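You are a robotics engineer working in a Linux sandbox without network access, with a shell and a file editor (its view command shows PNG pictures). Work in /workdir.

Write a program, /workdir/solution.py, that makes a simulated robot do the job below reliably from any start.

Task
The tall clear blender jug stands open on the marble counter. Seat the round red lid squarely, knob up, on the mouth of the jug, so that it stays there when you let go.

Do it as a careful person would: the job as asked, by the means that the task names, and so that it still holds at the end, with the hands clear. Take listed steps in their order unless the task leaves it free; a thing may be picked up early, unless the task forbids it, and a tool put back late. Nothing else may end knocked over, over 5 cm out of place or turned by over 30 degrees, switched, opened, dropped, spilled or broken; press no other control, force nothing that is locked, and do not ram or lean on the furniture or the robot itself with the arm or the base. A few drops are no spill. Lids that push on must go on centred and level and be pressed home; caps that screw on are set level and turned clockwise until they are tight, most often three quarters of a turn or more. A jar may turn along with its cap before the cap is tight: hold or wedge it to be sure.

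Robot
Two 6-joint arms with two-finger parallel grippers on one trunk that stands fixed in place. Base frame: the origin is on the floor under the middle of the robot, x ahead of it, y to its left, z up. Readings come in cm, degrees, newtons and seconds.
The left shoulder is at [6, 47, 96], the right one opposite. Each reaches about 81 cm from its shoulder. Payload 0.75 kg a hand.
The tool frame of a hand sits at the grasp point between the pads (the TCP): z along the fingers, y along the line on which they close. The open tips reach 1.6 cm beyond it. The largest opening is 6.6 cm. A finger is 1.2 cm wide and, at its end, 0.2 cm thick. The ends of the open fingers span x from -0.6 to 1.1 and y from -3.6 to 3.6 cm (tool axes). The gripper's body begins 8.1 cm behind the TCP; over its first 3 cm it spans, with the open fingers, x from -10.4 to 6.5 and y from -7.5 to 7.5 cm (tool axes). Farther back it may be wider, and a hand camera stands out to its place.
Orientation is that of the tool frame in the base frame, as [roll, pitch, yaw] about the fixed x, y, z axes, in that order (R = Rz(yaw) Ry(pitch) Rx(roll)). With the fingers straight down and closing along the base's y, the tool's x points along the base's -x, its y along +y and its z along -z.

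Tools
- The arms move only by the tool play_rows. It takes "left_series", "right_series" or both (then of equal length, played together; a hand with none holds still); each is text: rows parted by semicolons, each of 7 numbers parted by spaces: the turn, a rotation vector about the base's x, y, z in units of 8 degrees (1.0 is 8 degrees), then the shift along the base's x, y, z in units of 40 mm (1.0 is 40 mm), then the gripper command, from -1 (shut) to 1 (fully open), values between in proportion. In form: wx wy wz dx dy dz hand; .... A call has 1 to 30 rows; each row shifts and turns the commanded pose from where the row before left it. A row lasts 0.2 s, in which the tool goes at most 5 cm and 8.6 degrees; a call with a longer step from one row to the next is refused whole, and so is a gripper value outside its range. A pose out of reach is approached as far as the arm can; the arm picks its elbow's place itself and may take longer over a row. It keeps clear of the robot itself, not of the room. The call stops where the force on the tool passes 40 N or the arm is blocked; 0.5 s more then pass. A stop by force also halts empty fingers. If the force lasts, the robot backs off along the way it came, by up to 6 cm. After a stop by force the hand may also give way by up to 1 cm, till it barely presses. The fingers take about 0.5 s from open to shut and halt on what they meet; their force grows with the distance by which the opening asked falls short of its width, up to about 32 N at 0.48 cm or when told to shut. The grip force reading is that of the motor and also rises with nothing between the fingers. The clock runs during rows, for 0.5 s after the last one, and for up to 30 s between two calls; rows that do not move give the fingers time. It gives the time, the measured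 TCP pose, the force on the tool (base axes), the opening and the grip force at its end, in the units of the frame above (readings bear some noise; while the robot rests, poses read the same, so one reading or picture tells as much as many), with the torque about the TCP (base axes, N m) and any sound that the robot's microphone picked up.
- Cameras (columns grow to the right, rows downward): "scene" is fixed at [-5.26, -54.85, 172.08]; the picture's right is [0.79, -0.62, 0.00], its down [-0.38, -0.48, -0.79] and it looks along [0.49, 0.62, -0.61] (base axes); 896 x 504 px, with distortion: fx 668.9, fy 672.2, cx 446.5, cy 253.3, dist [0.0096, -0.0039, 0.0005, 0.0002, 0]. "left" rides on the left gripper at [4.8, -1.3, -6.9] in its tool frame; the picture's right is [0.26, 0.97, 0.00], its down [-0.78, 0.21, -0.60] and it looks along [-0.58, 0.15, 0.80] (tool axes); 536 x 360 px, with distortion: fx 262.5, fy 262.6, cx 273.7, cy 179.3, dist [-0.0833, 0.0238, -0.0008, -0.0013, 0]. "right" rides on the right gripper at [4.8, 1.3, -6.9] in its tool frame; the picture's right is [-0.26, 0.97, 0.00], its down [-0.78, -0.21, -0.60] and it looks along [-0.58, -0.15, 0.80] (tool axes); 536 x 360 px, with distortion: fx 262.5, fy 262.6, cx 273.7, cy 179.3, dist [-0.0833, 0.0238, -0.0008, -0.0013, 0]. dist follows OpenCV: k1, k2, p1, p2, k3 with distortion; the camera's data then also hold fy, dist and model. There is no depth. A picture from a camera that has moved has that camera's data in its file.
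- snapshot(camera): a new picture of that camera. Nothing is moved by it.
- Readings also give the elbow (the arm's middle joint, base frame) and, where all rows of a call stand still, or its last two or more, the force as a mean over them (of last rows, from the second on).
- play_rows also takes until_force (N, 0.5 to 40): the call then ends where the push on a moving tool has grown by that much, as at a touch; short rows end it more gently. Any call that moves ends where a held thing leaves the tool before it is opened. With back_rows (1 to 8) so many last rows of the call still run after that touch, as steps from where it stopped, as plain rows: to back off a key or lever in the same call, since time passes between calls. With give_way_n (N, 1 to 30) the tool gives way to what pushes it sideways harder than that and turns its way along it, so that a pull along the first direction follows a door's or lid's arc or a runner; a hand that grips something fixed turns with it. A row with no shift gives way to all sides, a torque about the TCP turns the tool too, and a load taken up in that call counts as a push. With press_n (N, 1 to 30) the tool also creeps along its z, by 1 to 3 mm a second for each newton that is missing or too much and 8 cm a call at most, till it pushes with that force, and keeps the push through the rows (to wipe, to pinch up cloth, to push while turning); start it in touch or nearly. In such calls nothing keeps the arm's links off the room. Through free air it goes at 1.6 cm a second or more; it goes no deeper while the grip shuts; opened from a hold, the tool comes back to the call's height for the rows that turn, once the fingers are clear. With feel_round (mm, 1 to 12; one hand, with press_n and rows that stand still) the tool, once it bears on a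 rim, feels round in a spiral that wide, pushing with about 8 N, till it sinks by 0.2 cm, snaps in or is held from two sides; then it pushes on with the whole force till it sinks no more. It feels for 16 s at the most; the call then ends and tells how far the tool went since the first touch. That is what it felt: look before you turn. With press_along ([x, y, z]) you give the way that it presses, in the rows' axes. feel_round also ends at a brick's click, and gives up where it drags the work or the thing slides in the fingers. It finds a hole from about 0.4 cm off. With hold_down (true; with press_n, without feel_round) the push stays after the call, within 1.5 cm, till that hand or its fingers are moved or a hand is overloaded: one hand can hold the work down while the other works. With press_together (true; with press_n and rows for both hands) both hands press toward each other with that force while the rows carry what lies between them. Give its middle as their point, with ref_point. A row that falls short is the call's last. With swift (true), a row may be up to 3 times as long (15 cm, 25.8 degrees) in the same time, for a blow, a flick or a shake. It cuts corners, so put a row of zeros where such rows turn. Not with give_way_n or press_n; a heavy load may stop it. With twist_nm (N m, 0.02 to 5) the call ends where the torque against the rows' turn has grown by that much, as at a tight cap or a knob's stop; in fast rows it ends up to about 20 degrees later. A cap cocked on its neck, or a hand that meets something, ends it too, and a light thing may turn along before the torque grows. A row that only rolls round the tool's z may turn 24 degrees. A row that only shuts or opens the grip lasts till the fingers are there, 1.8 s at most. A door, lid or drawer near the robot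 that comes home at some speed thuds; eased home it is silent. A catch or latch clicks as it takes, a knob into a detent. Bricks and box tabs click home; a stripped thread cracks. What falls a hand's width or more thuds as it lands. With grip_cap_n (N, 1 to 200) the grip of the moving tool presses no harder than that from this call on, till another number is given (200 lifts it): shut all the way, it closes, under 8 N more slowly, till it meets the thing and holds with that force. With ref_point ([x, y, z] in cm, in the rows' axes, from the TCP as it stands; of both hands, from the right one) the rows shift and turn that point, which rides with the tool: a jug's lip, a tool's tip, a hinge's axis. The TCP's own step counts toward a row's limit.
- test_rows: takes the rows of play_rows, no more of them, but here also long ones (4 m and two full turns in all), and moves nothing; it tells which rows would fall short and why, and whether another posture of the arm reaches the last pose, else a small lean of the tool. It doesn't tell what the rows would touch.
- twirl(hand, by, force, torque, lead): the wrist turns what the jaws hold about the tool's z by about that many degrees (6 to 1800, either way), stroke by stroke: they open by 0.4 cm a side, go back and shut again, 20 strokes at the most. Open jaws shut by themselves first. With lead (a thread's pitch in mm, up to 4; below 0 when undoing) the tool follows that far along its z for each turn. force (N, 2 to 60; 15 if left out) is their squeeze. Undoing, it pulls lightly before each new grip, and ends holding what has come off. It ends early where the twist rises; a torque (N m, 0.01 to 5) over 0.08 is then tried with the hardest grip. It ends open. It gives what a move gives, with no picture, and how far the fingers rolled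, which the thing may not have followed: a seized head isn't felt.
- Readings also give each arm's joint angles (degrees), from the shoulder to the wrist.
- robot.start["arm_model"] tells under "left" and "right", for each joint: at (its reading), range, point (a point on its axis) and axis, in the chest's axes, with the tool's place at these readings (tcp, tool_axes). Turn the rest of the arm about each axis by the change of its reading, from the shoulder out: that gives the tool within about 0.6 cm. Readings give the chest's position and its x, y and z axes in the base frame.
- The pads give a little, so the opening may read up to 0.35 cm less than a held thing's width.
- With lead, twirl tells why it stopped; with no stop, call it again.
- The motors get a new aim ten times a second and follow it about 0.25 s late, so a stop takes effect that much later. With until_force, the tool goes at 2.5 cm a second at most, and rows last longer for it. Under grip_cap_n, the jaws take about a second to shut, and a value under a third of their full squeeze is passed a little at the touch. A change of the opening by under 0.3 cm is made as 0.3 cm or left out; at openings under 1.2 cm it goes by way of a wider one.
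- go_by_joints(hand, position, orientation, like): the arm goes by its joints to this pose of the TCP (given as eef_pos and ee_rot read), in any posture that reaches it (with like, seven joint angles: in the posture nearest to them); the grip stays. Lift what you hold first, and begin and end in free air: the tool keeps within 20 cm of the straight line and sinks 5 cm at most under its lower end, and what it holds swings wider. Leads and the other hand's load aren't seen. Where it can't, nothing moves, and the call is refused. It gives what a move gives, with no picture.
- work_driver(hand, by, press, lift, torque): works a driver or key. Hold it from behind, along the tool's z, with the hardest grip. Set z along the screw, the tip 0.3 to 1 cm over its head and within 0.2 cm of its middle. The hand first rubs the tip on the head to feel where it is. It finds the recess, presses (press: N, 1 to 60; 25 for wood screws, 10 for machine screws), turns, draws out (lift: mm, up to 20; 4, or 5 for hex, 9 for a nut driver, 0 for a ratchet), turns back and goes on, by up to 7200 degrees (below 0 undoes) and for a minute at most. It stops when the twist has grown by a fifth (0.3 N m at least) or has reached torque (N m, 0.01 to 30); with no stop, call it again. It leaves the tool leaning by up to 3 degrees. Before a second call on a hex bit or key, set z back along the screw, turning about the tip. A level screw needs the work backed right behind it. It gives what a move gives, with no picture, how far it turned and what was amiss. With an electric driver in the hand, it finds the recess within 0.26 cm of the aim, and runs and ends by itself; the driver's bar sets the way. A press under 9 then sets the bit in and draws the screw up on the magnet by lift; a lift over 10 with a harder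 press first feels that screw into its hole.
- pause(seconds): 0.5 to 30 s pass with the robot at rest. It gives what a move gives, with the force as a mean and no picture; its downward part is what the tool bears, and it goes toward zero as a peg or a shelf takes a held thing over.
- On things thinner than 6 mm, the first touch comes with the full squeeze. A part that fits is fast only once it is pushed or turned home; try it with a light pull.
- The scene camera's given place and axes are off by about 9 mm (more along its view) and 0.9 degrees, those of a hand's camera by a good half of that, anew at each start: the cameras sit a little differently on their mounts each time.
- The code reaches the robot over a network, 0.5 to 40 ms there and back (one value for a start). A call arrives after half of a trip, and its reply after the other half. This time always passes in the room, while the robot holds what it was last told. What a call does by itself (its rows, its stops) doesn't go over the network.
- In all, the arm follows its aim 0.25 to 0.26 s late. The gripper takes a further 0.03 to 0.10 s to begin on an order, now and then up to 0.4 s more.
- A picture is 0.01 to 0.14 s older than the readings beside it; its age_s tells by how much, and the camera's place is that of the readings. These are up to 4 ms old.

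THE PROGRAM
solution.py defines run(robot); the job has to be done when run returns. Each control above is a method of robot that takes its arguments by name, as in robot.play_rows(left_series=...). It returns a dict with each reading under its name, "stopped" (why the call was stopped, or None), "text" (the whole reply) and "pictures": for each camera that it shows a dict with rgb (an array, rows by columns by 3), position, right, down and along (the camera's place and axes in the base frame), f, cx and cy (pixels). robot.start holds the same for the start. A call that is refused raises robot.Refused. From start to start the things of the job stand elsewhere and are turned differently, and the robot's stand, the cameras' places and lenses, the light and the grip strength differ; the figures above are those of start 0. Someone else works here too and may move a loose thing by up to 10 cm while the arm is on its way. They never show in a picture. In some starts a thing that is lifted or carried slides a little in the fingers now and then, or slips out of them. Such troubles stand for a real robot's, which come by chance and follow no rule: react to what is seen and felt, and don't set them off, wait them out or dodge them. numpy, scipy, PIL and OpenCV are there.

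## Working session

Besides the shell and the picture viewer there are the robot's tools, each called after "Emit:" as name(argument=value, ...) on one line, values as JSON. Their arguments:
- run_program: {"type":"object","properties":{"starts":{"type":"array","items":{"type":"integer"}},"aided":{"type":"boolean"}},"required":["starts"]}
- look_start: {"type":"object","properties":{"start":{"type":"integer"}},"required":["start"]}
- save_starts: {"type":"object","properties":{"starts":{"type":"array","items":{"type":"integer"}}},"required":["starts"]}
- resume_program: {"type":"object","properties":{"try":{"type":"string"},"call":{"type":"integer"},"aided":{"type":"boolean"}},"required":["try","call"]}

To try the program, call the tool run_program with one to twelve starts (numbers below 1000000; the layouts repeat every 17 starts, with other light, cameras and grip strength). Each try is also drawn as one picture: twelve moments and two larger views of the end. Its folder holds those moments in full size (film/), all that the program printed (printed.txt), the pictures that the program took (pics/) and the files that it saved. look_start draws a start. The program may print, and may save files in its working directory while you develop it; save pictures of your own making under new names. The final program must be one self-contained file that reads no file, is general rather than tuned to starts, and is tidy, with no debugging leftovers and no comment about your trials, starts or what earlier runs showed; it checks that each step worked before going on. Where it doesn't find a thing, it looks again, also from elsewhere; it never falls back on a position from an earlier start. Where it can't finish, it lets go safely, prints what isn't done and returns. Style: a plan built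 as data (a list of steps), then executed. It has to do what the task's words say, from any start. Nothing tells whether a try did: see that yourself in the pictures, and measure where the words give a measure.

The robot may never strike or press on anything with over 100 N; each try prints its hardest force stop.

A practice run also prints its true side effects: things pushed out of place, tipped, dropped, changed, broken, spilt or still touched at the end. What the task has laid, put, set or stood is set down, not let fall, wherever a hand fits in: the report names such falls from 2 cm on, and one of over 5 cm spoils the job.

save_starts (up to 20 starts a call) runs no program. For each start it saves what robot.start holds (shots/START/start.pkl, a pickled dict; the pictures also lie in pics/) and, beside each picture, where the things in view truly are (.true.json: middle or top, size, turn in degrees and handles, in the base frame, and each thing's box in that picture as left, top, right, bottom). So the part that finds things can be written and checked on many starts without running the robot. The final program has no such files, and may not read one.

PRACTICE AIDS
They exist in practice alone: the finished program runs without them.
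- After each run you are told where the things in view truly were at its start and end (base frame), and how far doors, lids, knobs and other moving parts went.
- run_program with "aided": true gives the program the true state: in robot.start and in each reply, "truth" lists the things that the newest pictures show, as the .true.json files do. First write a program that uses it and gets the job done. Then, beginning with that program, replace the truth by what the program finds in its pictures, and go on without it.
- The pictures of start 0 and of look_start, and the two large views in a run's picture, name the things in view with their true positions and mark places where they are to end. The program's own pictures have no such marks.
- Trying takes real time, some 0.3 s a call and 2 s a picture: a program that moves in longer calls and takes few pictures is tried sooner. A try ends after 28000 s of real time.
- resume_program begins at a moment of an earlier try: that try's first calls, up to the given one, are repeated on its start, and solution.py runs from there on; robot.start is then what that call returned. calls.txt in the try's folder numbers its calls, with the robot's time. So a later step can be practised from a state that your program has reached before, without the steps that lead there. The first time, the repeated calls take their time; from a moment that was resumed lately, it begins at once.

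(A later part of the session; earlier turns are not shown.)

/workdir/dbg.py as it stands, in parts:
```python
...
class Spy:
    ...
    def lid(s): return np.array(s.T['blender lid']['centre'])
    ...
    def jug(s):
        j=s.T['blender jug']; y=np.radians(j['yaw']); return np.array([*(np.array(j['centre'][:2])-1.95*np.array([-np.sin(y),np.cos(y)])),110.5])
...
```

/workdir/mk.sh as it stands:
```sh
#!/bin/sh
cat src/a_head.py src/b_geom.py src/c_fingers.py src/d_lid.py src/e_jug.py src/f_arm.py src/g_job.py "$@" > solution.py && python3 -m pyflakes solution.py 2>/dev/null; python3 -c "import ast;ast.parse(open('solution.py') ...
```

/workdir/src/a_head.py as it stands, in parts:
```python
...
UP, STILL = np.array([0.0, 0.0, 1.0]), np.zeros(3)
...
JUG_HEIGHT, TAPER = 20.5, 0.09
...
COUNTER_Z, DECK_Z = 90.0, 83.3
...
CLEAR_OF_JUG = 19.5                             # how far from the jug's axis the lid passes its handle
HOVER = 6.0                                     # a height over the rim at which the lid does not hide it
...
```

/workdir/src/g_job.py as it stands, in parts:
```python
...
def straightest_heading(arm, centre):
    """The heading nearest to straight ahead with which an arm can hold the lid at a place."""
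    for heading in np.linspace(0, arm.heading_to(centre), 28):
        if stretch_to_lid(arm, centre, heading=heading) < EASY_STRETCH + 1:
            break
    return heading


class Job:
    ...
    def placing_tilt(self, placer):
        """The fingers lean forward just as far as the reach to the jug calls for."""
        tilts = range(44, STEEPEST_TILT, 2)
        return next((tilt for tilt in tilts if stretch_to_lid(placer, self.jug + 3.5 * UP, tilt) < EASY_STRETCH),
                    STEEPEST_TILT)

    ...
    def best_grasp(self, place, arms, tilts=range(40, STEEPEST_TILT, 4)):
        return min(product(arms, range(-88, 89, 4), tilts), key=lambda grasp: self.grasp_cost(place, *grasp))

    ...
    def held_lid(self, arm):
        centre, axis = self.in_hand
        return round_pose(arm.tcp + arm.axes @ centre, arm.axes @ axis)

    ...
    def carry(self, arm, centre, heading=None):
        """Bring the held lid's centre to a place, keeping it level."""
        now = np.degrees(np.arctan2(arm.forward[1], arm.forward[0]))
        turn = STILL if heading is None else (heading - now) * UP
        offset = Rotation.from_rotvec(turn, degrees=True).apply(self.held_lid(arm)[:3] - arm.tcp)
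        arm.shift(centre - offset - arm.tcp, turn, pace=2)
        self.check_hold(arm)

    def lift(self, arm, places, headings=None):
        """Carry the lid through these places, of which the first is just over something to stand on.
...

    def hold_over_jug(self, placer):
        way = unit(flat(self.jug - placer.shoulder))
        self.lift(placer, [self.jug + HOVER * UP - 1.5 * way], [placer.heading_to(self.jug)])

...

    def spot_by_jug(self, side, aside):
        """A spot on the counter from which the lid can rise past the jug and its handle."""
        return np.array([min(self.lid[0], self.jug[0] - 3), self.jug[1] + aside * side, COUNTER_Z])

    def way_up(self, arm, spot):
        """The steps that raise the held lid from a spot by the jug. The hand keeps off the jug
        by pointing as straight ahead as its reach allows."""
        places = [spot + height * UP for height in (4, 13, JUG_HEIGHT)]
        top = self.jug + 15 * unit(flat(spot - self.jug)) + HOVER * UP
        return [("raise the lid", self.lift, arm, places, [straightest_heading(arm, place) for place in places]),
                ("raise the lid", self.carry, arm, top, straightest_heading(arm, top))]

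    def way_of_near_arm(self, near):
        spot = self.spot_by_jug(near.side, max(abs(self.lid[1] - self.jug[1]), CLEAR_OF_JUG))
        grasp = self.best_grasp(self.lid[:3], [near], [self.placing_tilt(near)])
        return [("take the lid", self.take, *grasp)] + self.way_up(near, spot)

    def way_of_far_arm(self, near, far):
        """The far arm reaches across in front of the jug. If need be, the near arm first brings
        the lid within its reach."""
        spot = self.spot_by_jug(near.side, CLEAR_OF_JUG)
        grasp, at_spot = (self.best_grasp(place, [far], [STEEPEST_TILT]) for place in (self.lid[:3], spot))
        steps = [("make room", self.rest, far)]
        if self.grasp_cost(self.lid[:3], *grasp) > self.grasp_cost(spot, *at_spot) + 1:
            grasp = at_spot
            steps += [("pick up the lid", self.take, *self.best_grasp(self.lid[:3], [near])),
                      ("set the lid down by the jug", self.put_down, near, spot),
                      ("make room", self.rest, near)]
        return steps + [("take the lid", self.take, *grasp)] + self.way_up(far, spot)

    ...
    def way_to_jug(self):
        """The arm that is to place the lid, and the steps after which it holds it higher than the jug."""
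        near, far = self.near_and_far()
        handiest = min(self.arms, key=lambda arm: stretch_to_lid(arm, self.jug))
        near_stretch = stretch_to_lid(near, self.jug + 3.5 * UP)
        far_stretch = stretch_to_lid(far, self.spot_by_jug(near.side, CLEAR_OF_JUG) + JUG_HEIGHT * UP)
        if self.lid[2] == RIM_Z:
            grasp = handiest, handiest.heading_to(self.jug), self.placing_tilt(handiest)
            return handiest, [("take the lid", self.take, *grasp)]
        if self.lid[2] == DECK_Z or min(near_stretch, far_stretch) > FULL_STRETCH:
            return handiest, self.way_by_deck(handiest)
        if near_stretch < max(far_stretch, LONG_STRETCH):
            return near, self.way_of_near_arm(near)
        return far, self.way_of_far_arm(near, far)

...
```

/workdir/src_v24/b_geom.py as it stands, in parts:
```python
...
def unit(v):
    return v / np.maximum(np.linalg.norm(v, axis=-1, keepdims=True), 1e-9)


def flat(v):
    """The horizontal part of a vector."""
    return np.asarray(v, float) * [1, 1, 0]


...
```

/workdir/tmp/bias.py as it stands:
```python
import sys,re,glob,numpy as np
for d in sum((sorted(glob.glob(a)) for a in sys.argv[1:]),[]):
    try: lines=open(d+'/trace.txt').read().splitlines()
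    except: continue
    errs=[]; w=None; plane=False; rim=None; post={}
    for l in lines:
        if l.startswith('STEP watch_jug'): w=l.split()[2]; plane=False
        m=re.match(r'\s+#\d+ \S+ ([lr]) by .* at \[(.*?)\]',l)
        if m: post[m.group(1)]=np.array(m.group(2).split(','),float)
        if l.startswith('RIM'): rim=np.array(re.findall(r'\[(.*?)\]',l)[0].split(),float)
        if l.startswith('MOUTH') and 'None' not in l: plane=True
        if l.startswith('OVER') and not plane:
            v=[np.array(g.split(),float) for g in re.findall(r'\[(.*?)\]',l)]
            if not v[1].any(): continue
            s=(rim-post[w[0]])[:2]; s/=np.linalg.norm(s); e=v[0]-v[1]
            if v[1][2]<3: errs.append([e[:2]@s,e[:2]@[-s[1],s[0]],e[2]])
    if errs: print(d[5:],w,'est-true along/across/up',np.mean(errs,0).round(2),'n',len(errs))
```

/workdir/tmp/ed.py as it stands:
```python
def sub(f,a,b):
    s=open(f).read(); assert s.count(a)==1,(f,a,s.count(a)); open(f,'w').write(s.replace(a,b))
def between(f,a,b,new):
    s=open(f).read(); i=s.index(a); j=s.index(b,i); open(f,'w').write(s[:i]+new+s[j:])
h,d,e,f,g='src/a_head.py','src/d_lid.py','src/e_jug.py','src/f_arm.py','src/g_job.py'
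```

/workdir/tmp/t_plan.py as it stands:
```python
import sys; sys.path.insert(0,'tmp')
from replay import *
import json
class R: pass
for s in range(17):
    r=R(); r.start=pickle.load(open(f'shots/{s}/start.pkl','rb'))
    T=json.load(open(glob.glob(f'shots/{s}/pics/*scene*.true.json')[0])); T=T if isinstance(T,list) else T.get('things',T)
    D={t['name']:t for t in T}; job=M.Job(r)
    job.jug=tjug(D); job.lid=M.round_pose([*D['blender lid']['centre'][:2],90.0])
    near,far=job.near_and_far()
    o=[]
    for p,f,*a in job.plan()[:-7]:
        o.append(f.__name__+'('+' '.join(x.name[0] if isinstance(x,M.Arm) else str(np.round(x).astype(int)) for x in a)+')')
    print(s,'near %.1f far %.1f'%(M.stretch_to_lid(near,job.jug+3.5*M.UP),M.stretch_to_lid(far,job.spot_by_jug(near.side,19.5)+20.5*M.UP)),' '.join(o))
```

```bash
cd /workdir; python3 tmp/sum3.py 'runs/025_*'; python3 tmp/bias.py 'runs/025_*'; grep -n -B7 -A1 "STOP.*held thing" runs/025_start1/trace.txt runs/025_start17/trace.txt | cut -c16-190; grep "SURVEY\|survey scene" runs/025_start1/trace.txt
```

```text
025_start1 | take r 0 62: 0.1 0.1 0.1 0.1 SLIP(z 107.0) SB<lift the right arm stopped in row 1 (right hand): the held thing left > | take r 0 62: 0.0 0.1 0.0 SLIP(z 106.44) SB<lift the right arm stopped in row 5 (right hand): the held thing left > | take r 0 62: 0.1 0.1 SLIP(z 98.32) SB<lift the right arm stopped in row 2 (right hand): the held thing left > | take r 0 62: -0.0 -0.0 0.0 0.2 0.3 0.3 over 0.3 seat o o o o SNAP(true 0.05 0.10; J4 51; Fz 8.1)
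025_start10 | take r 4 52: 0.1 0.1 0.1 0.1 0.1 0.1 over 0.1 seat o o o SNAP(true -0.03 0.22; J4 50; Fz 31.4)
025_start12 | take r 0 62: SB<take the lid has moved> | take r 0 62: 0.1 0.1 0.1 0.1 0.1 0.1 over 0.1 seat o o o o FAILEDPRESS(true -0.17 0.05; plane yes) 0.3 0.3 o o o o SNAP(true 0.03 -0.05; J4 58; Fz 7.6)
025_start13 | take r 0 62: SB<take the lid has moved> | take r 0 62: 0.0 0.0 0.1 0.1 0.0 0.2 over 0.2 seat o o o o SNAP(true 0.13 0.01; J4 61; Fz 22.6)
025_start17 | take r 0 40: SB<take the lid has moved> | take r 0 40: 0.1 0.1 0.2 | take l -16 62: 0.1 0.1 0.1 SLIP(z 101.06) SB<lift the left arm stopped in row 1 (left hand): the held thing left th> | take l -12 62: 0.1 0.1 0.1 0.1 0.1 0.1 over 0.1 seat o o o o SNAP(true 0.17 0.16; J4 94; Fz 10.9)
025_start26 | take l -16 62: 0.1 0.1 0.2 0.1 0.1 0.1 over 0.2 seat o o o SNAP(true 0.14 0.16; J4 100; Fz 4.1)
025_start1 left est-true along/across/up [-0.13 -0.1   0.01] n 2
025_start10 left est-true along/across/up [-0.01 -0.15  0.12] n 1
025_start12 left est-true along/across/up [ 0.14 -0.17 -0.09] n 2
025_start13 left est-true along/across/up [-0.2   0.    0.02] n 1
025_start17 right est-true along/across/up [-0.21 -0.01  0.01] n 1
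025_start26 right est-true along/across/up [-0.2   0.05  0.06] n 1
/trace.txt-53-STEP lift right [[47.1, -15.5, 94.0], [47.1, -15.5, 103.0], [47.1, -15.5, 110.5]] [0.0, 0.0, 0.0]
/trace.txt-54-    #40 44.2 r by [-3.34 -1.04  1.58] at [46.52, -15.44, 98.99] p60.9 F [11.7, 13.8, -3.4] J [105, -77, 46] op 4.64   
/trace.txt-55-  snap 12 #41 check_hold right lid [ 47.1 -15.3  96.8] 1 jug [49.75  4.5 ] 0
/trace.txt-56-HOLD op 4.64 miss [ 0.17  0.21 -0.13] axis [-61.2   0.8]
/trace.txt-57-    #42 45.7 r by [-0.46 -0.11  8.04] at [45.88, -15.65, 106.49] p60.8 F [1.7, -0.9, -9.3] J [99, -65, 51] op 4.75   
/trace.txt-58-  snap 13 #43 check_hold right lid [ 46.5 -15.5  94.2] 5 jug [49.75  4.5 ] 0
/trace.txt-59-HOLD op 4.75 miss [ 0.17  0.21 -0.13] axis [-61.2   0.8]
/trace.txt:60:    #44 46.8 r by [0.18 0.14 8.04] at [45.91, -15.6, 107.0] p60.7 F [-1.7, -3.1, -0.9] J [98, -65, 52] op 0.0  STOP stopped in row 1 (right hand): the held thing
/trace.txt-61-SETBACK in lift the right arm stopped in row 1 (right hand): the held thing left the tool; the commanded pose is now the measured one

/trace.txt-107-    #77 88.7 r by [0. 0. 5.] at [45.97, -14.5, 96.85] p60.3 F [1.1, -2.5, -9.9] J [105, -77, 47] op 4.65   
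/trace.txt-108-  snap 23 #78 check_hold right lid [ 46.5 -14.5  94.7] 2 jug [49.75  4.5 ] 0
/trace.txt-109-HOLD op 4.65 miss [ 0.09  0.29 -0.06] axis [-60.7   2.7]
/trace.txt-110-STEP lift right [[43.7, -15.5, 94.0], [43.7, -15.5, 103.0], [43.7, -15.5, 110.5]] [0.0, 0.0, 0.0]
/trace.txt-111-    #79 89.7 r by [-3.19 -1.1   1.16] at [43.1, -15.19, 98.86] p60.9 F [9.8, 12.9, -4.3] J [110, -76, 49] op 4.65   
/trace.txt-112-  snap 24 #80 check_hold right lid [ 43.7 -15.1  96.7] 2 jug [49.75  4.5 ] 0
/trace.txt-113-HOLD op 4.65 miss [ 0.16  0.22 -0.03] axis [-60.8   2.6]
/trace.txt:114:    #81 91.9 r by [-0.43 -0.37  8.1 ] at [42.51, -15.51, 106.44] p60.6 F [-0.8, -1.5, -0.5] J [103, -66, 54] op 0.0  STOP stopped in row 5 (right hand): the hel
/trace.txt-115-SETBACK in lift the right arm stopped in row 5 (right hand): the held thing left the tool; the commanded pose is now the measured one

/trace.txt-159-  snap 33 #114 check_hold right lid [ 42.8 -15.2  92. ] 0 jug [49.75  4.5 ] 0
/trace.txt-160-HOLD op 4.64 miss [ 0.02 -0.21 -0.07] axis [-61.4   1.4]
/trace.txt-161-STEP lift right [[43.0, -15.4, 95.3]]
/trace.txt-162-    #115 134.9 r by [0. 0. 5.] at [41.86, -15.45, 97.01] p60.5 F [0.7, -1.6, -10.3] J [112, -78, 50] op 4.64   
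/trace.txt-163-  snap 34 #116 check_hold right lid [ 42.5 -15.4  94.8] 2 jug [49.75  4.5 ] 0
/trace.txt-164-HOLD op 4.64 miss [-0.01 -0.26 -0.08] axis [-61.1   1. ]
/trace.txt-165-STEP lift right [[39.6, -15.5, 94.0], [39.6, -15.5, 103.0], [39.6, -15.5, 110.5]] [0.0, 0.0, 0.0]
/trace.txt:166:    #117 136.1 r by [-3.03  0.35  0.95] at [40.55, -15.07, 98.32] p61.2 F [-3.7, -4.8, -0.5] J [113, -77, 52] op 0.0  STOP stopped in row 2 (right hand): the he
/trace.txt-167-SETBACK in lift the right arm stopped in row 2 (right hand): the held thing left the tool; the commanded pose is now the measured one

7/trace.txt-169-    #143 138.0 l by [0. 0. 5.] at [43.45, -8.34, 95.09] p60.0 F [0.5, 0.2, -9.9] J [58, -62, 50] op 4.62   
7/trace.txt-170-  snap 33 #144 check_hold left lid [44.9 -8.2 93.4] 2 jug [48.63 12.04] 0
7/trace.txt-171-HOLD op 4.62 miss [ 0.33  0.08 -0.07] axis [-62.2   0.3]
7/trace.txt-172-STEP lift left [[44.9, -8.4, 94.0], [44.9, -8.4, 103.0], [44.9, -8.4, 110.5]] [-6.1, -16.3, -32.6]
7/trace.txt-173-    #145 139.2 l by [ 0.34 -0.13  2.87] at [43.98, -8.5, 101.38] p61.9 F [-11.0, 31.4, -4.0] J [36, -58, 66] op 3.64   
7/trace.txt-174-  snap 34 #146 check_hold left lid [46.3 -8.2 94.2] 19 jug [48.63 12.04] 0
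7/trace.txt-175-HOLD op 3.64 miss [ 0.33  0.08 -0.07] axis [-62.2   0.3]
7/trace.txt:176:    #147 140.5 l by [-0.27  0.36  5.55] at [43.91, -8.55, 101.06] p61.8 F [7.0, -20.1, 4.4] J [37, -58, 66] op 0.0  STOP stopped in row 1 (left hand): the held
7/trace.txt-177-SETBACK in lift the left arm stopped in row 1 (left hand): the held thing left the tool; the commanded pose is now the measured one
SURVEY [ 47.2 -12.   90. ] [ 47.1   6.8 110.5]
  snap 14 #56 survey scene lid [ 46.8 -14.4  92. ] 0 jug [49.75  4.5 ] 0
SURVEY [ 43.7 -11.9  90. ] [ 47.1   6.8 110.5]
  snap 25 #93 survey scene lid [ 42.8 -15.3  92. ] 0 jug [49.75  4.5 ] 0
SURVEY [ 39.6 -13.   90. ] [ 47.1   6.8 110.5]
  snap 35 #129 survey scene lid [ 42.4 -15.5  92. ] 0 jug [49.75  4.5 ] 0
SURVEY [ 39.2 -13.2  90. ] [ 47.1   6.8 110.5]
```

```bash
cd /workdir && python3 - <<'E'
import sys; sys.path.insert(0,'tmp')
from ed import *
between(g,'    def spot_by_jug(','    def way_of_far_arm(','''    def way_of_near_arm(self, near):
        return [("take the lid", self.take, *self.best_grasp(self.lid[:3], [near], [self.placing_tilt(near)])),
                ("raise the lid", self.raise_lid, near, near.side)]

''')
sub(g,'''    def hold_over_jug(''','''    def spot_by_jug(self, side):
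        """A spot on the counter from which the lid can rise past the jug's handle and what stands behind."""
        return np.array([self.jug[0] - 3, self.jug[1] + CLEAR_OF_JUG * side, COUNTER_Z])

    def raise_lid(self, arm, side):
        """Raise the lid on this side of the jug. The hand keeps off the jug by pointing as straight ahead
        as it can. With reach to spare, the lid stays a little farther from the jug and the counter's edge."""
        spot = self.spot_by_jug(side)
        if arm.side == side:
            beyond = self.held_lid(arm)[:3] - spot
            spot += [max(beyond[0] - 3, 0), side * np.clip(side * beyond[1], 0, 2.5), 0]
        places = [spot + height * UP for height in (4, 13, JUG_HEIGHT)]
        self.lift(arm, places, [straightest_heading(arm, place) for place in places])
        top = self.jug + 15 * unit(flat(spot - self.jug)) + HOVER * UP
        self.carry(arm, top, straightest_heading(arm, top))

    def hold_over_jug(''')
sub(g,'spot = self.spot_by_jug(near.side, CLEAR_OF_JUG)','spot = self.spot_by_jug(near.side)')
sub(g,'self.spot_by_jug(near.side, CLEAR_OF_JUG) + JUG','self.spot_by_jug(near.side) + JUG')
sub(g,'        return steps + [("take the lid", self.take, *grasp)] + self.way_up(far, spot)','        return steps + [("take the lid", self.take, *grasp), ("raise the lid", self.raise_lid, far, near.side)]')
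sub('tmp/t_plan.py','near.side,19.5','near.side')
E
./mk.sh dbg.py; cp -r src src_v26; python3 tmp/t_plan.py | cut -c1-150 | head -9
```

```text
0 near 63.5 far 57.0 rest(l) take(r 0 40) put_down(r [46 -7 90]) rest(r) take(l -12 62) raise_lid(l -1)
1 near 59.0 far 63.0 take(r 0 62) raise_lid(r -1)
2 near 63.9 far 55.3 rest(l) take(l -20 62) raise_lid(l -1)
3 near 58.7 far 64.8 take(r 0 62) raise_lid(r -1)
4 near 56.3 far 62.9 take(r 0 58) raise_lid(r -1)
5 near 61.2 far 58.9 rest(l) take(l -28 62) raise_lid(l -1)
6 near 54.5 far 60.4 take(r 0 52) raise_lid(r -1)
7 near 59.3 far 58.6 take(r 24 62) raise_lid(r -1)
8 near 63.7 far 58.9 rest(l) take(r 0 40) put_down(r [48 -9 90]) rest(r) take(l -24 62) raise_lid(l -1)
```

```bash
cd /workdir && ls && cat mk.sh && wc -l src/* && cat src/a_head* src/g_job*
```

```text
dbg.py
e1.py
e2.py
lib0.py
lib1.py
mk.sh
pics
runs
shots
solution.py
src
src_deck
src_old
src_v23
src_v24
src_v26
start0
tmp
x1.py
x2.py
x3.py
#!/bin/sh
cat src/a_head.py src/b_geom.py src/c_fingers.py src/d_lid.py src/e_jug.py src/f_arm.py src/g_job.py "$@" > solution.py && python3 -m pyflakes solution.py 2>/dev/null; python3 -c "import ast;ast.parse(open('solution.py').read())"
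   65 src/a_head.py
  100 src/b_geom.py
   56 src/c_fingers.py
  112 src/d_lid.py
  120 src/e_jug.py
  132 src/f_arm.py
  450 src/g_job.py
 1035 total
"""Seat the red lid on the blender jug and press it home.

One hand takes the lid by its knob and carries it to the jug, over the counter wherever its reach
allows. The other hand's camera watches lid and rim in one picture, so that the errors of the
arms' readings drop out, and the lid is pressed until it is heard to snap home.
Lengths are in cm, angles in degrees and places in the base frame, unless said otherwise.
"""
from itertools import product

import cv2
import numpy as np
from scipy.ndimage import map_coordinates, maximum_filter
from scipy.optimize import least_squares, minimize
from scipy.spatial.transform import Rotation

UP, STILL = np.array([0.0, 0.0, 1.0]), np.zeros(3)
OPEN, SHUT = 1.0, -1.0

# The things.
LID_RADIUS, LID_THICKNESS = 6.87, 2.2
KNOB_RADIUS, KNOB_TOP = 2.3, 4.0
JUG_HEIGHT, TAPER = 20.5, 0.09
RIM_RADIUS, WALL_RADIUS = 6.5, 6.6              # the middle of the rim and its outer edge

# The room.
COUNTER_Z, DECK_Z = 90.0, 83.3
RIM_Z = COUNTER_Z + JUG_HEIGHT
SUPPORTS = (COUNTER_Z, DECK_Z, RIM_Z)           # what the lid may rest on
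DECK_FRONT_X, FARTHEST_X, WIDEST_Y = 21.0, 62.0, 45.0
DECK_SPOT = np.array([9.0, 2.0, DECK_Z])
OVER_COUNTER = np.array([41.0, 6.0, RIM_Z])     # the middle of the region that is searched for the rim
CLEAR_OF_JUG = 19.5                             # how far from the jug's axis the lid passes its handle
HOVER = 6.0                                     # a height over the rim at which the lid does not hide it

# The hands (tool axes) and their reach.
TIP_FRONT, TIP_BACK, TIP_Z = 1.0, -0.12, 1.65   # the corners of a fingertip
PAD = np.array([0.35, 0.0, 1.15])               # the middle of the gripping pads
WRIST_TO_TCP, STEEPEST_TILT = 20.0, 62
EASY_STRETCH, LONG_STRETCH, FULL_STRETCH = 58.0, 60.0, 61.5     # from the shoulder to the wrist
SHALLOW_GRIP = 0.55                             # the fingertips' height over the top of a held lid
WATCH_HEADING, WATCH_TILT = 20, 42
WATCH_SPOT = np.array([-6.6, 1.7, 16.3])        # where the rim shows between the fingers

# How far the lid's pose may differ from what is expected (centre, slopes).
ANYWHERE = np.array([30, 30, 3, 0.1, 0.1])
IN_OTHER_HAND = np.array([3, 3, 2, 0.1, 0.1])
IN_OWN_HAND = np.array([0.3, 0.3, 1, 0.04, 0.04])

# Seeing the clear jug: the line directions told apart, the least step in colour, and scores of an outline.
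DIRECTIONS, FAINTEST_EDGE = 16, 4
CHANCE, FAINT_JUG, CLEAR_JUG = 0.25, 0.38, 0.5

# Places to look from, for the left hand (x, y, z, inward heading, tilt); the right mirrors them.
LOOKOUTS = ((18, 14, 127, 25, 42), (16, 10, 124, 12, 22), (10, 4, 108, 40, 5))
# The way to the knob (distance short of it, height over the lid, tolerance).
GRASP_STAGES = ((13, 7.5, 2.5), (5, 3.2, 0.6), (0, 1.1, 0.3), (0, 0.08, 0.22))
# The way down to the jug (gap over the rim, tolerance).
CENTRING_STAGES = ((3.6, 0.6), (2.0, 0.25))
# Where the lid is tried, one after another, along and across the watching hand's line of sight.
AIMS = ((0, 0), (0, 0), (0, 0.28), (0, -0.28), (0.28, 0), (-0.28, 0),
        (0.28, 0.3), (-0.28, -0.3), (-0.28, 0.3), (0.28, -0.3))
# A press goes by steps of the command; the wrist would yield by PRESS_TURN at each.
PRESS_STEP, PRESS_TURN, PRESS_DEPTH = 0.35, 0.55, 9.0
ROUNDS = 8


# -------------------------------------------------------------------- the job

def way_to_knob(arm, lid, back, clearance):
    """The shift that puts the pads `back` short of the knob's axis and the fingertips `clearance`
    over the lid's top. The resting lid tells which way is truly up."""
    level = turn_between(axis_of(lid), UP)
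    axes = level @ arm.axes
    lowest = min((axes @ finger_corners(arm.opening, side)[0])[2] for side in (1, -1))
    top = level @ (lid[:3] + LID_THICKNESS * axis_of(lid) - arm.tcp)
    return top - flat(axes @ PAD) - back * unit(flat(axes[:, 2])) + (clearance - lowest) * UP


def stretch_to_lid(arm, centre, tilt=STEEPEST_TILT, heading=None):
    """How far an arm must stretch to hold the lid at a place; unless told, the hand is in line with it."""
    return arm.stretch(centre + KNOB_TOP * UP, hand_axes(arm.heading_to(centre) if heading is None else heading, tilt))


def straightest_heading(arm, centre):
    """The heading nearest to straight ahead with which an arm can hold the lid at a place."""
    for heading in np.linspace(0, arm.heading_to(centre), 28):
        if stretch_to_lid(arm, centre, heading=heading) < EASY_STRETCH + 1:
            break
    return heading


class Job:
    """The steps of the job and what is known so far. One arm places the lid, while the other
    one watches the rim from the side."""

    def __init__(self, robot):
        self.robot = robot
        readings = dict(robot.start)
        self.arms = [Arm(robot, readings, name) for name in ("right", "left")]
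        self.lid = self.jug = None      # the lid's pose and the rim's centre, to a few centimetres
        self.rim = None                 # the rim's exact pose, as the watching hand sees it
        self.clear_points = None        # the points of the jug's outline that showed clearly then
        self.rim_plane = None           # the pose of a lid that lay loose on the rim, in the same view
        self.in_hand = None             # the held lid's centre and axis in the tool's axes
        self.pressed_home = False

    # ---- finding things

    def calibrate(self, arm):
        """Learn how the hand's camera sits from its view of the fingers, before two backdrops."""
        shots = [arm.shot(self.robot.start["pictures"][arm.name])]
        arm.move(np.array([16, 42 * arm.side, 116]))
        arm.move(np.array([15, 22 * arm.side, 106]), hand_axes(-10 * arm.side, 5))
        shots.append(arm.shot())
        arm.camera_offset = camera_offset(shots)
        self.rest(arm)

    def rest(self, arm):
        arm.move(np.array([11, 28 * arm.side, 112]), hand_axes(-40 * arm.side, 25))

    def views(self, scene):
        """Views of the counter from one place after another, each with whether a hand took it."""
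        yield View(scene or self.robot.snapshot(camera="scene")["pictures"]["scene"]), False
        for x, y, z, heading, tilt in LOOKOUTS:
            for arm in self.arms:
                arm.move(np.array([x, y * arm.side, z]), hand_axes(-heading * arm.side, tilt))
                view = arm.look()
                self.rest(arm)
                yield view, True

    def survey(self, scene=None):
        """Find the lid and the jug. A faint sighting of the jug counts only where another agrees,
        and so does one by the distant scene camera once something has gone wrong."""
        sightings = [] if self.rim is None else [self.jug]
        lid = jug = None
        for view, by_hand in self.views(scene):
            pose = see_lid(view, least_overlap=0.6) if lid is None else None
            if pose is not None:
                support = DECK_Z if pose[0] < DECK_FRONT_X else RIM_Z if pose[2] > COUNTER_Z + 10 else COUNTER_Z
                lid = np.r_[(pose if by_hand else onto_plane(view, pose, support * UP))[:2], support]
                if support == RIM_Z:
                    jug = lid
            if jug is None:
                spread = np.array([16, 24, 3.5, 0.11, 0.11] if by_hand else [18, 26, 1.5, 0, 0])
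                rim, score = search_jug(view, round_pose(OVER_COUNTER), spread, 400000 if by_hand else 100000, 10)
                place = np.r_[rim[:2], RIM_Z] if by_hand else onto_plane(view, rim, RIM_Z * UP)
                seen_before = any(np.linalg.norm(place - other) < 4.5 for other in sightings)
                if (score > FAINT_JUG and seen_before) or (score > CLEAR_JUG and (by_hand or self.jug is None)):
                    jug = place
                elif score > FAINT_JUG:
                    sightings.append(place)
            if lid is not None and jug is not None:
                self.lid, self.jug = round_pose(lid), jug
                return
        raise Setback(f"the {'lid' if lid is None else 'jug'} is nowhere in sight")

    def find_rim(self, watcher):
        """Measure the rim; tells how far it lies from where the jug was thought to be."""
        view, before, score = watcher.look(), self.jug, 0
        mask_lid(view)
        if self.rim is not None:
            rim, score = search_jug(view, self.rim, np.array([1, 1, 0.4, 0.02, 0.02]), 10000)
        if score < CLEAR_JUG:
            rim, score = search_jug(view, round_pose(self.jug), np.array([12, 12, 3.5, 0.11, 0.11]), 200000)
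        if score < (FAINT_JUG + 0.06 if np.linalg.norm(rim[:3] - before) < 3 else CLEAR_JUG):
            raise Setback("the jug is not where it was")
        self.rim = fit_rim(view, rim)
        self.jug = np.r_[self.rim[:2], RIM_Z]
        support, shown = outline_support(view, line_maps(view), self.rim, 64, 24)
        self.clear_points = shown & (support > 0.55)
        return np.linalg.norm(self.jug - before)

    def watching_post(self, watcher):
        """Where the whole rim shows between the watching hand's fingers, as far as the arm gets there."""
        for heading in (-WATCH_HEADING * watcher.side, watcher.heading_to(self.jug)):
            axes = hand_axes(heading, WATCH_TILT)
            post = self.jug - axes @ (WATCH_SPOT * [1, watcher.side, 1])
            if watcher.stretch(post, axes) < EASY_STRETCH:
                break
        while watcher.stretch(post, axes) > EASY_STRETCH:
            post = post - 0.5 * unit(flat(axes[:, 2])) - 0.1 * UP
        return post, axes

    def watch_jug(self, watcher):
        for _ in range(4):
            self.rim = self.rim_plane = None
            watcher.move(*self.watching_post(watcher))
            if self.find_rim(watcher) < 2.5:
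                return
        raise Setback("the jug does not keep still")

    def near_and_far(self):
        """The arm on the lid's side of the jug, and the other one."""
        return sorted(self.arms, key=lambda arm: arm.side * (self.jug[1] - self.lid[1]))

    def measure_jug(self):
        if self.lid[2] != RIM_Z:
            self.watch_jug(self.near_and_far()[1])

    # ---- taking and carrying the lid

    def placing_tilt(self, placer):
        """The fingers lean forward just as far as the reach to the jug calls for."""
        tilts = range(44, STEEPEST_TILT, 2)
        return next((tilt for tilt in tilts if stretch_to_lid(placer, self.jug + 3.5 * UP, tilt) < EASY_STRETCH),
                    STEEPEST_TILT)

    def grasp_cost(self, place, arm, heading, tilt):
        """A good way to a lid at this place is within reach, keeps the arm off the jug and runs straight ahead."""
        axes, knob = hand_axes(heading, tilt), place + KNOB_TOP * UP
        wrist = knob - WRIST_TO_TCP * axes[:, 2]
        hand = np.linspace(knob - 7 * unit(flat(axes[:, 2])), wrist, 5)
        room = np.linalg.norm(flat(np.vstack([hand, np.linspace(wrist, arm.shoulder, 12)]) - self.jug), axis=1).min()
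        return (3 * max(arm.stretch(knob, axes) + 2 - EASY_STRETCH, 0) + max(18.5 - room, 0)
                + 0.2 * max(abs(heading - arm.heading_to(knob)) - 50, 0) + 0.04 * abs(heading) + 0.15 * tilt)

    def best_grasp(self, place, arms, tilts=range(40, STEEPEST_TILT, 4)):
        return min(product(arms, range(-88, 89, 4), tilts), key=lambda grasp: self.grasp_cost(place, *grasp))

    def take(self, arm, heading, tilt):
        axes = hand_axes(heading, tilt)
        arm.move(self.lid[:3] + 12 * UP - 16 * unit(flat(axes[:, 2])), axes)
        self.grip_knob(arm, self.lid, 0)
        self.lift(arm, [self.held_lid(arm)[:3] + 5 * UP])

    def grip_knob(self, arm, lid, stage):
        """Steer the open fingers round the knob by sight, from this stage of the way on, and shut them."""
        for _ in range(24):
            before, lid = lid, see_lid(arm.look(), lid)
            if lid is None:
                raise Setback("the lid is not where it was")
            if np.linalg.norm(lid[:2] - before[:2]) > (2.5 if stage else 6):
                raise Setback("the lid has moved")
            back, clearance, tolerance = GRASP_STAGES[stage]
            if np.linalg.norm(way_to_knob(arm, lid, back, clearance) * [1, 1, 0.6]) < tolerance:
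                stage += 1
                if stage == len(GRASP_STAGES):
                    break
                back, clearance, tolerance = GRASP_STAGES[stage]
            roll = np.degrees(axis_of(lid) @ arm.axes[:, 1]) if clearance > 1 else 0
            arm.nudge(way_to_knob(arm, lid, back, clearance), -roll * arm.forward, 0.6 * tolerance)
        else:
            raise Setback("the fingers do not get to the knob")
        arm.set_grip(SHUT)
        self.note_hold(arm, lid)
        self.check_hold(arm)
        if arm.opening < 2 * KNOB_RADIUS - 0.2:
            arm.set_grip(OPEN)
            raise Setback("the knob is not squarely between the fingers")

    def grip_is_shallow(self, arm):
        """Whether the lid has slid so far down in the fingers that a further slide might lose it."""
        return way_to_knob(arm, self.held_lid(arm), 0, SHALLOW_GRIP)[2] < 0

    def grip_anew(self, arm):
        """Take a deeper hold of a lid that bears on something."""
        arm.set_grip(OPEN)
        self.grip_knob(arm, self.held_lid(arm), len(GRASP_STAGES) - 1)

    def held_lid(self, arm):
        centre, axis = self.in_hand
        return round_pose(arm.tcp + arm.axes @ centre, arm.axes @ axis)

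    def note_hold(self, arm, lid):
        self.in_hand = (lid[:3] - arm.tcp) @ arm.axes, axis_of(lid) @ arm.axes

    def check_hold(self, arm):
        """Feel that the lid is still in the fingers, and see how it sits there unless glare hides it."""
        if not arm.holding:
            raise Setback("the lid is not in the fingers")
        lid = see_lid(arm.look(), self.held_lid(arm), IN_OWN_HAND)
        if lid is not None:
            self.note_hold(arm, lid)

    def carry(self, arm, centre, heading=None):
        """Bring the held lid's centre to a place, keeping it level."""
        now = np.degrees(np.arctan2(arm.forward[1], arm.forward[0]))
        turn = STILL if heading is None else (heading - now) * UP
        offset = Rotation.from_rotvec(turn, degrees=True).apply(self.held_lid(arm)[:3] - arm.tcp)
        arm.shift(centre - offset - arm.tcp, turn, pace=2)
        self.check_hold(arm)

    def lift(self, arm, places, headings=None):
        """Carry the lid through these places, of which the first is just over something to stand on.
        If it slides in the fingers on the way, it is set down there and gripped anew."""
        stations = list(zip(places, headings or [None] * len(places)))
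        for tries_left in reversed(range(4)):
            for count, station in enumerate(stations):
                self.carry(arm, *station)
                if tries_left and self.grip_is_shallow(arm):
                    break
            else:
                return
            for station in reversed(stations[:count]):
                self.carry(arm, *station)
            arm.set_down()
            self.grip_anew(arm)

    def spot_by_jug(self, side):
        """A spot on the counter from which the lid can rise past the jug's handle and what stands behind."""
        return np.array([self.jug[0] - 3, self.jug[1] + CLEAR_OF_JUG * side, COUNTER_Z])

    def raise_lid(self, arm, side):
        """Raise the lid on this side of the jug. The hand keeps off the jug by pointing as straight ahead
        as it can. With reach to spare, the lid stays a little farther from the jug and the counter's edge."""
        spot = self.spot_by_jug(side)
        if arm.side == side:
            beyond = self.held_lid(arm)[:3] - spot
            spot += [max(beyond[0] - 3, 0), side * np.clip(side * beyond[1], 0, 2.5), 0]
        places = [spot + height * UP for height in (4, 13, JUG_HEIGHT)]
        self.lift(arm, places, [straightest_heading(arm, place) for place in places])
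        top = self.jug + 15 * unit(flat(spot - self.jug)) + HOVER * UP
        self.carry(arm, top, straightest_heading(arm, top))

    def hold_over_jug(self, placer):
        way = unit(flat(self.jug - placer.shoulder))
        self.lift(placer, [self.jug + HOVER * UP - 1.5 * way], [placer.heading_to(self.jug)])

    def put_down(self, arm, spot):
        self.carry(arm, spot + 4 * UP)
        arm.set_down()
        self.lid = round_pose([*self.held_lid(arm)[:2], spot[2]])
        self.let_go(arm)
        if see_lid(arm.look(), self.lid) is None:
            raise Setback("the lid is not where it was put")

    def set_on_deck(self, arm):
        lid = self.held_lid(arm)[:3]
        spot = DECK_SPOT * [1, arm.side, 1]
        if lid[0] > DECK_FRONT_X:
            self.carry(arm, lid - 13 * arm.forward)
        self.carry(arm, np.r_[spot[:2], max(lid[2], DECK_Z + 5)], -60 * arm.side)
        self.put_down(arm, spot)
        arm.move(np.array([10, 14 * arm.side, 112]))

    def let_go(self, arm):
        arm.set_grip(OPEN)
        arm.nudge(4 * UP, tolerance=1)
        arm.shift(-9 * arm.forward)

    # ---- seating the lid

    def watch_lid(self, placer, watcher):
        """The watching hand's view and the held lid's pose in it."""
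        view = watcher.look()
        lid = see_lid(view, self.held_lid(placer), IN_OTHER_HAND, 0.7) if placer.holding else None
        if lid is None:
            raise Setback("the lid does not show over the jug")
        return view, lid

    def mouth(self, view):
        """The pose that the lid is to take. Once known, the rim's plane corrects the rim's distance."""
        plane = self.rim_plane
        return self.rim if plane is None else np.r_[onto_plane(view, self.rim, plane[:3], axis_of(plane)), plane[3:]]

    def jug_unmoved(self, view):
        """Whether the jug's outline still shows where it did, as far as the lid leaves it in sight."""
        mask_lid(view)
        support, shown = outline_support(view, line_maps(view), self.rim, 64, 24)
        marks = support[shown & self.clear_points]
        return len(marks) < 8 or marks.mean() > FAINT_JUG

    def lid_over_mouth(self, view, lid):
        """The lid's offset from the jug's mouth, and the turn that levels it."""
        mouth = self.mouth(view)
        turn = Rotation.from_matrix(turn_between(axis_of(lid), axis_of(mouth))).as_rotvec(degrees=True)
        return turn_between(axis_of(mouth), UP) @ (lid[:3] - mouth[:3]), turn

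    def centre_over_mouth(self, placer, watcher, aim):
        """Steer the lid, level, to just over the point aimed at. Gives the way down to that point,
        or None if the jug has shifted meanwhile."""
        stage = 0
        for looks_left in reversed(range(10)):
            view, lid = self.watch_lid(placer, watcher)
            if not self.jug_unmoved(view):
                return None
            offset, turn = self.lid_over_mouth(view, lid)
            for gap, tolerance in CENTRING_STAGES[stage:]:
                miss = aim + gap * UP - offset
                if np.linalg.norm(miss * [1, 1, 0.3]) > tolerance or np.linalg.norm(turn) > 1 + tolerance:
                    break
                stage += 1
            if stage == len(CENTRING_STAGES) or (stage > 0 and not looks_left):
                return aim - offset
            swing = np.cross(np.radians(turn), self.held_lid(placer)[:3] - placer.tcp)
            placer.nudge(miss - swing, turn, tolerance=0.6 * tolerance)
        raise Setback("the lid does not come to rest over the jug")

    def gauge_rim_plane(self, placer, watcher):
        _, lid = self.watch_lid(placer, watcher)
        up = axis_of(self.rim)
        if abs((lid[:3] - self.rim[:3]) @ up) < 0.8 and degrees_between(axis_of(lid), up) < 3:
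            self.rim_plane = lid

    def seat(self, placer, watcher):
        """Centre the lid, set it down and press. It snaps home only where it is well centred;
        until then it is lifted off the rim and set down anew."""
        for along, across in AIMS:
            sight = unit(flat(self.jug - watcher.tcp))
            way_down = self.centre_over_mouth(placer, watcher, along * sight + across * np.cross(UP, sight))
            if way_down is not None:
                placer.lower(way_down + 0.1 * UP)
                self.pressed_home = placer.press()
                if self.pressed_home:
                    return
                self.gauge_rim_plane(placer, watcher)
                self.check_hold(placer)
                if self.grip_is_shallow(placer):
                    self.grip_anew(placer)
            self.lift(placer, [flat(self.held_lid(placer)[:3]) + (RIM_Z + HOVER) * UP])
            if self.find_rim(watcher) > 3:
                raise Setback("the jug has moved")
        raise Setback("the lid does not snap home")

    def confirm(self, watcher):
        lid = see_lid(watcher.look(), self.rim)
        if (lid is None or np.linalg.norm(lid[:3] - self.rim[:3]) > 1
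                or degrees_between(axis_of(lid), axis_of(self.rim)) > 4):
            raise Setback("the lid does not sit squarely on the jug")

    def clear_hands(self):
        """Set down whatever is held and draw both hands back."""
        for arm in sorted(self.arms, key=lambda arm: arm.holding):
            if arm.holding and not self.pressed_home:
                arm.nudge(3.5 * UP, tolerance=1)
                self.set_on_deck(arm)
            elif arm.tcp[0] > DECK_FRONT_X - 5 or arm.tcp[2] < 100 or arm.grip == SHUT:
                self.let_go(arm)
                arm.move(np.r_[arm.tcp[:2], max(arm.tcp[2], 104)])
            self.rest(arm)

    # ---- the plan

    def way_of_near_arm(self, near):
        return [("take the lid", self.take, *self.best_grasp(self.lid[:3], [near], [self.placing_tilt(near)])),
                ("raise the lid", self.raise_lid, near, near.side)]

    def way_of_far_arm(self, near, far):
        """The far arm reaches across in front of the jug. If need be, the near arm first brings
        the lid within its reach."""
        spot = self.spot_by_jug(near.side)
        grasp, at_spot = (self.best_grasp(place, [far], [STEEPEST_TILT]) for place in (self.lid[:3], spot))
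        steps = [("make room", self.rest, far)]
        if self.grasp_cost(self.lid[:3], *grasp) > self.grasp_cost(spot, *at_spot) + 1:
            grasp = at_spot
            steps += [("pick up the lid", self.take, *self.best_grasp(self.lid[:3], [near])),
                      ("set the lid down by the jug", self.put_down, near, spot),
                      ("make room", self.rest, near)]
        return steps + [("take the lid", self.take, *grasp), ("raise the lid", self.raise_lid, far, near.side)]

    def way_by_deck(self, placer):
        """The lid passes to the placing arm on the robot's deck, where both arms reach it."""
        steps = [("make room", self.rest, arm) for arm in self.arms]
        if np.linalg.norm(self.lid[:3] - DECK_SPOT * [1, 0, 1]) > 8:
            fetcher, heading, tilt = self.best_grasp(self.lid[:3], self.arms)
            steps += [("pick up the lid", self.take, fetcher, heading, tilt),
                      ("set the lid on the deck", self.set_on_deck, fetcher),
                      ("make room", self.rest, fetcher)]
        places = [np.array([11, 9 * placer.side, z]) for z in (DECK_Z + 5, RIM_Z + HOVER)]
        return steps + [("take the lid", self.take, placer, -62 * placer.side, self.placing_tilt(placer)),
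                        ("raise the lid", self.lift, placer, places)]

    def way_to_jug(self):
        """The arm that is to place the lid, and the steps after which it holds it higher than the jug."""
        near, far = self.near_and_far()
        handiest = min(self.arms, key=lambda arm: stretch_to_lid(arm, self.jug))
        near_stretch = stretch_to_lid(near, self.jug + 3.5 * UP)
        far_stretch = stretch_to_lid(far, self.spot_by_jug(near.side) + JUG_HEIGHT * UP)
        if self.lid[2] == RIM_Z:
            grasp = handiest, handiest.heading_to(self.jug), self.placing_tilt(handiest)
            return handiest, [("take the lid", self.take, *grasp)]
        if self.lid[2] == DECK_Z or min(near_stretch, far_stretch) > FULL_STRETCH:
            return handiest, self.way_by_deck(handiest)
        if near_stretch < max(far_stretch, LONG_STRETCH):
            return near, self.way_of_near_arm(near)
        return far, self.way_of_far_arm(near, far)

    def plan(self):
        """The steps that are left, each as (what it is for, the step, its arguments)."""
        if self.pressed_home and self.lid[2] == RIM_Z:
            return []
        self.pressed_home = False
        placer, steps = self.way_to_jug()
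        watcher = next(arm for arm in self.arms if arm is not placer)
        return steps + [("bring the lid over the jug", self.hold_over_jug, placer),
                        ("watch the jug's mouth", self.watch_jug, watcher),
                        ("seat the lid and press it home", self.seat, placer, watcher),
                        ("let go of the lid", self.let_go, placer),
                        ("check the lid", self.confirm, watcher),
                        ("clear the hands", self.rest, placer),
                        ("clear the hands", self.rest, watcher)]

    def execute(self, steps):
        """Do the steps in their order; tells whether they all worked."""
        for purpose, step, *arguments in steps:
            try:
                step(*arguments)
            except (Setback, self.robot.Refused) as trouble:
                print(f"Could not {purpose}: {trouble}.")
                return False
        return True


def run(robot):
    job = Job(robot)
    measure = ("measure the jug", job.measure_jug)
    opening = [("calibrate a hand camera", job.calibrate, arm) for arm in job.arms]
    opening += [("find the lid and the jug", job.survey, robot.start["pictures"]["scene"]), measure]
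    fresh_start = [("clear the hands", job.clear_hands), ("find the lid and the jug", job.survey), measure]
    for round_number in range(ROUNDS):
        if job.execute(fresh_start if round_number else opening) and job.execute(job.plan()):
            print("The lid is pressed home on the jug.")
            return
    job.execute(fresh_start[:1])
    print("Not done: the lid is not seated on the jug.")
```

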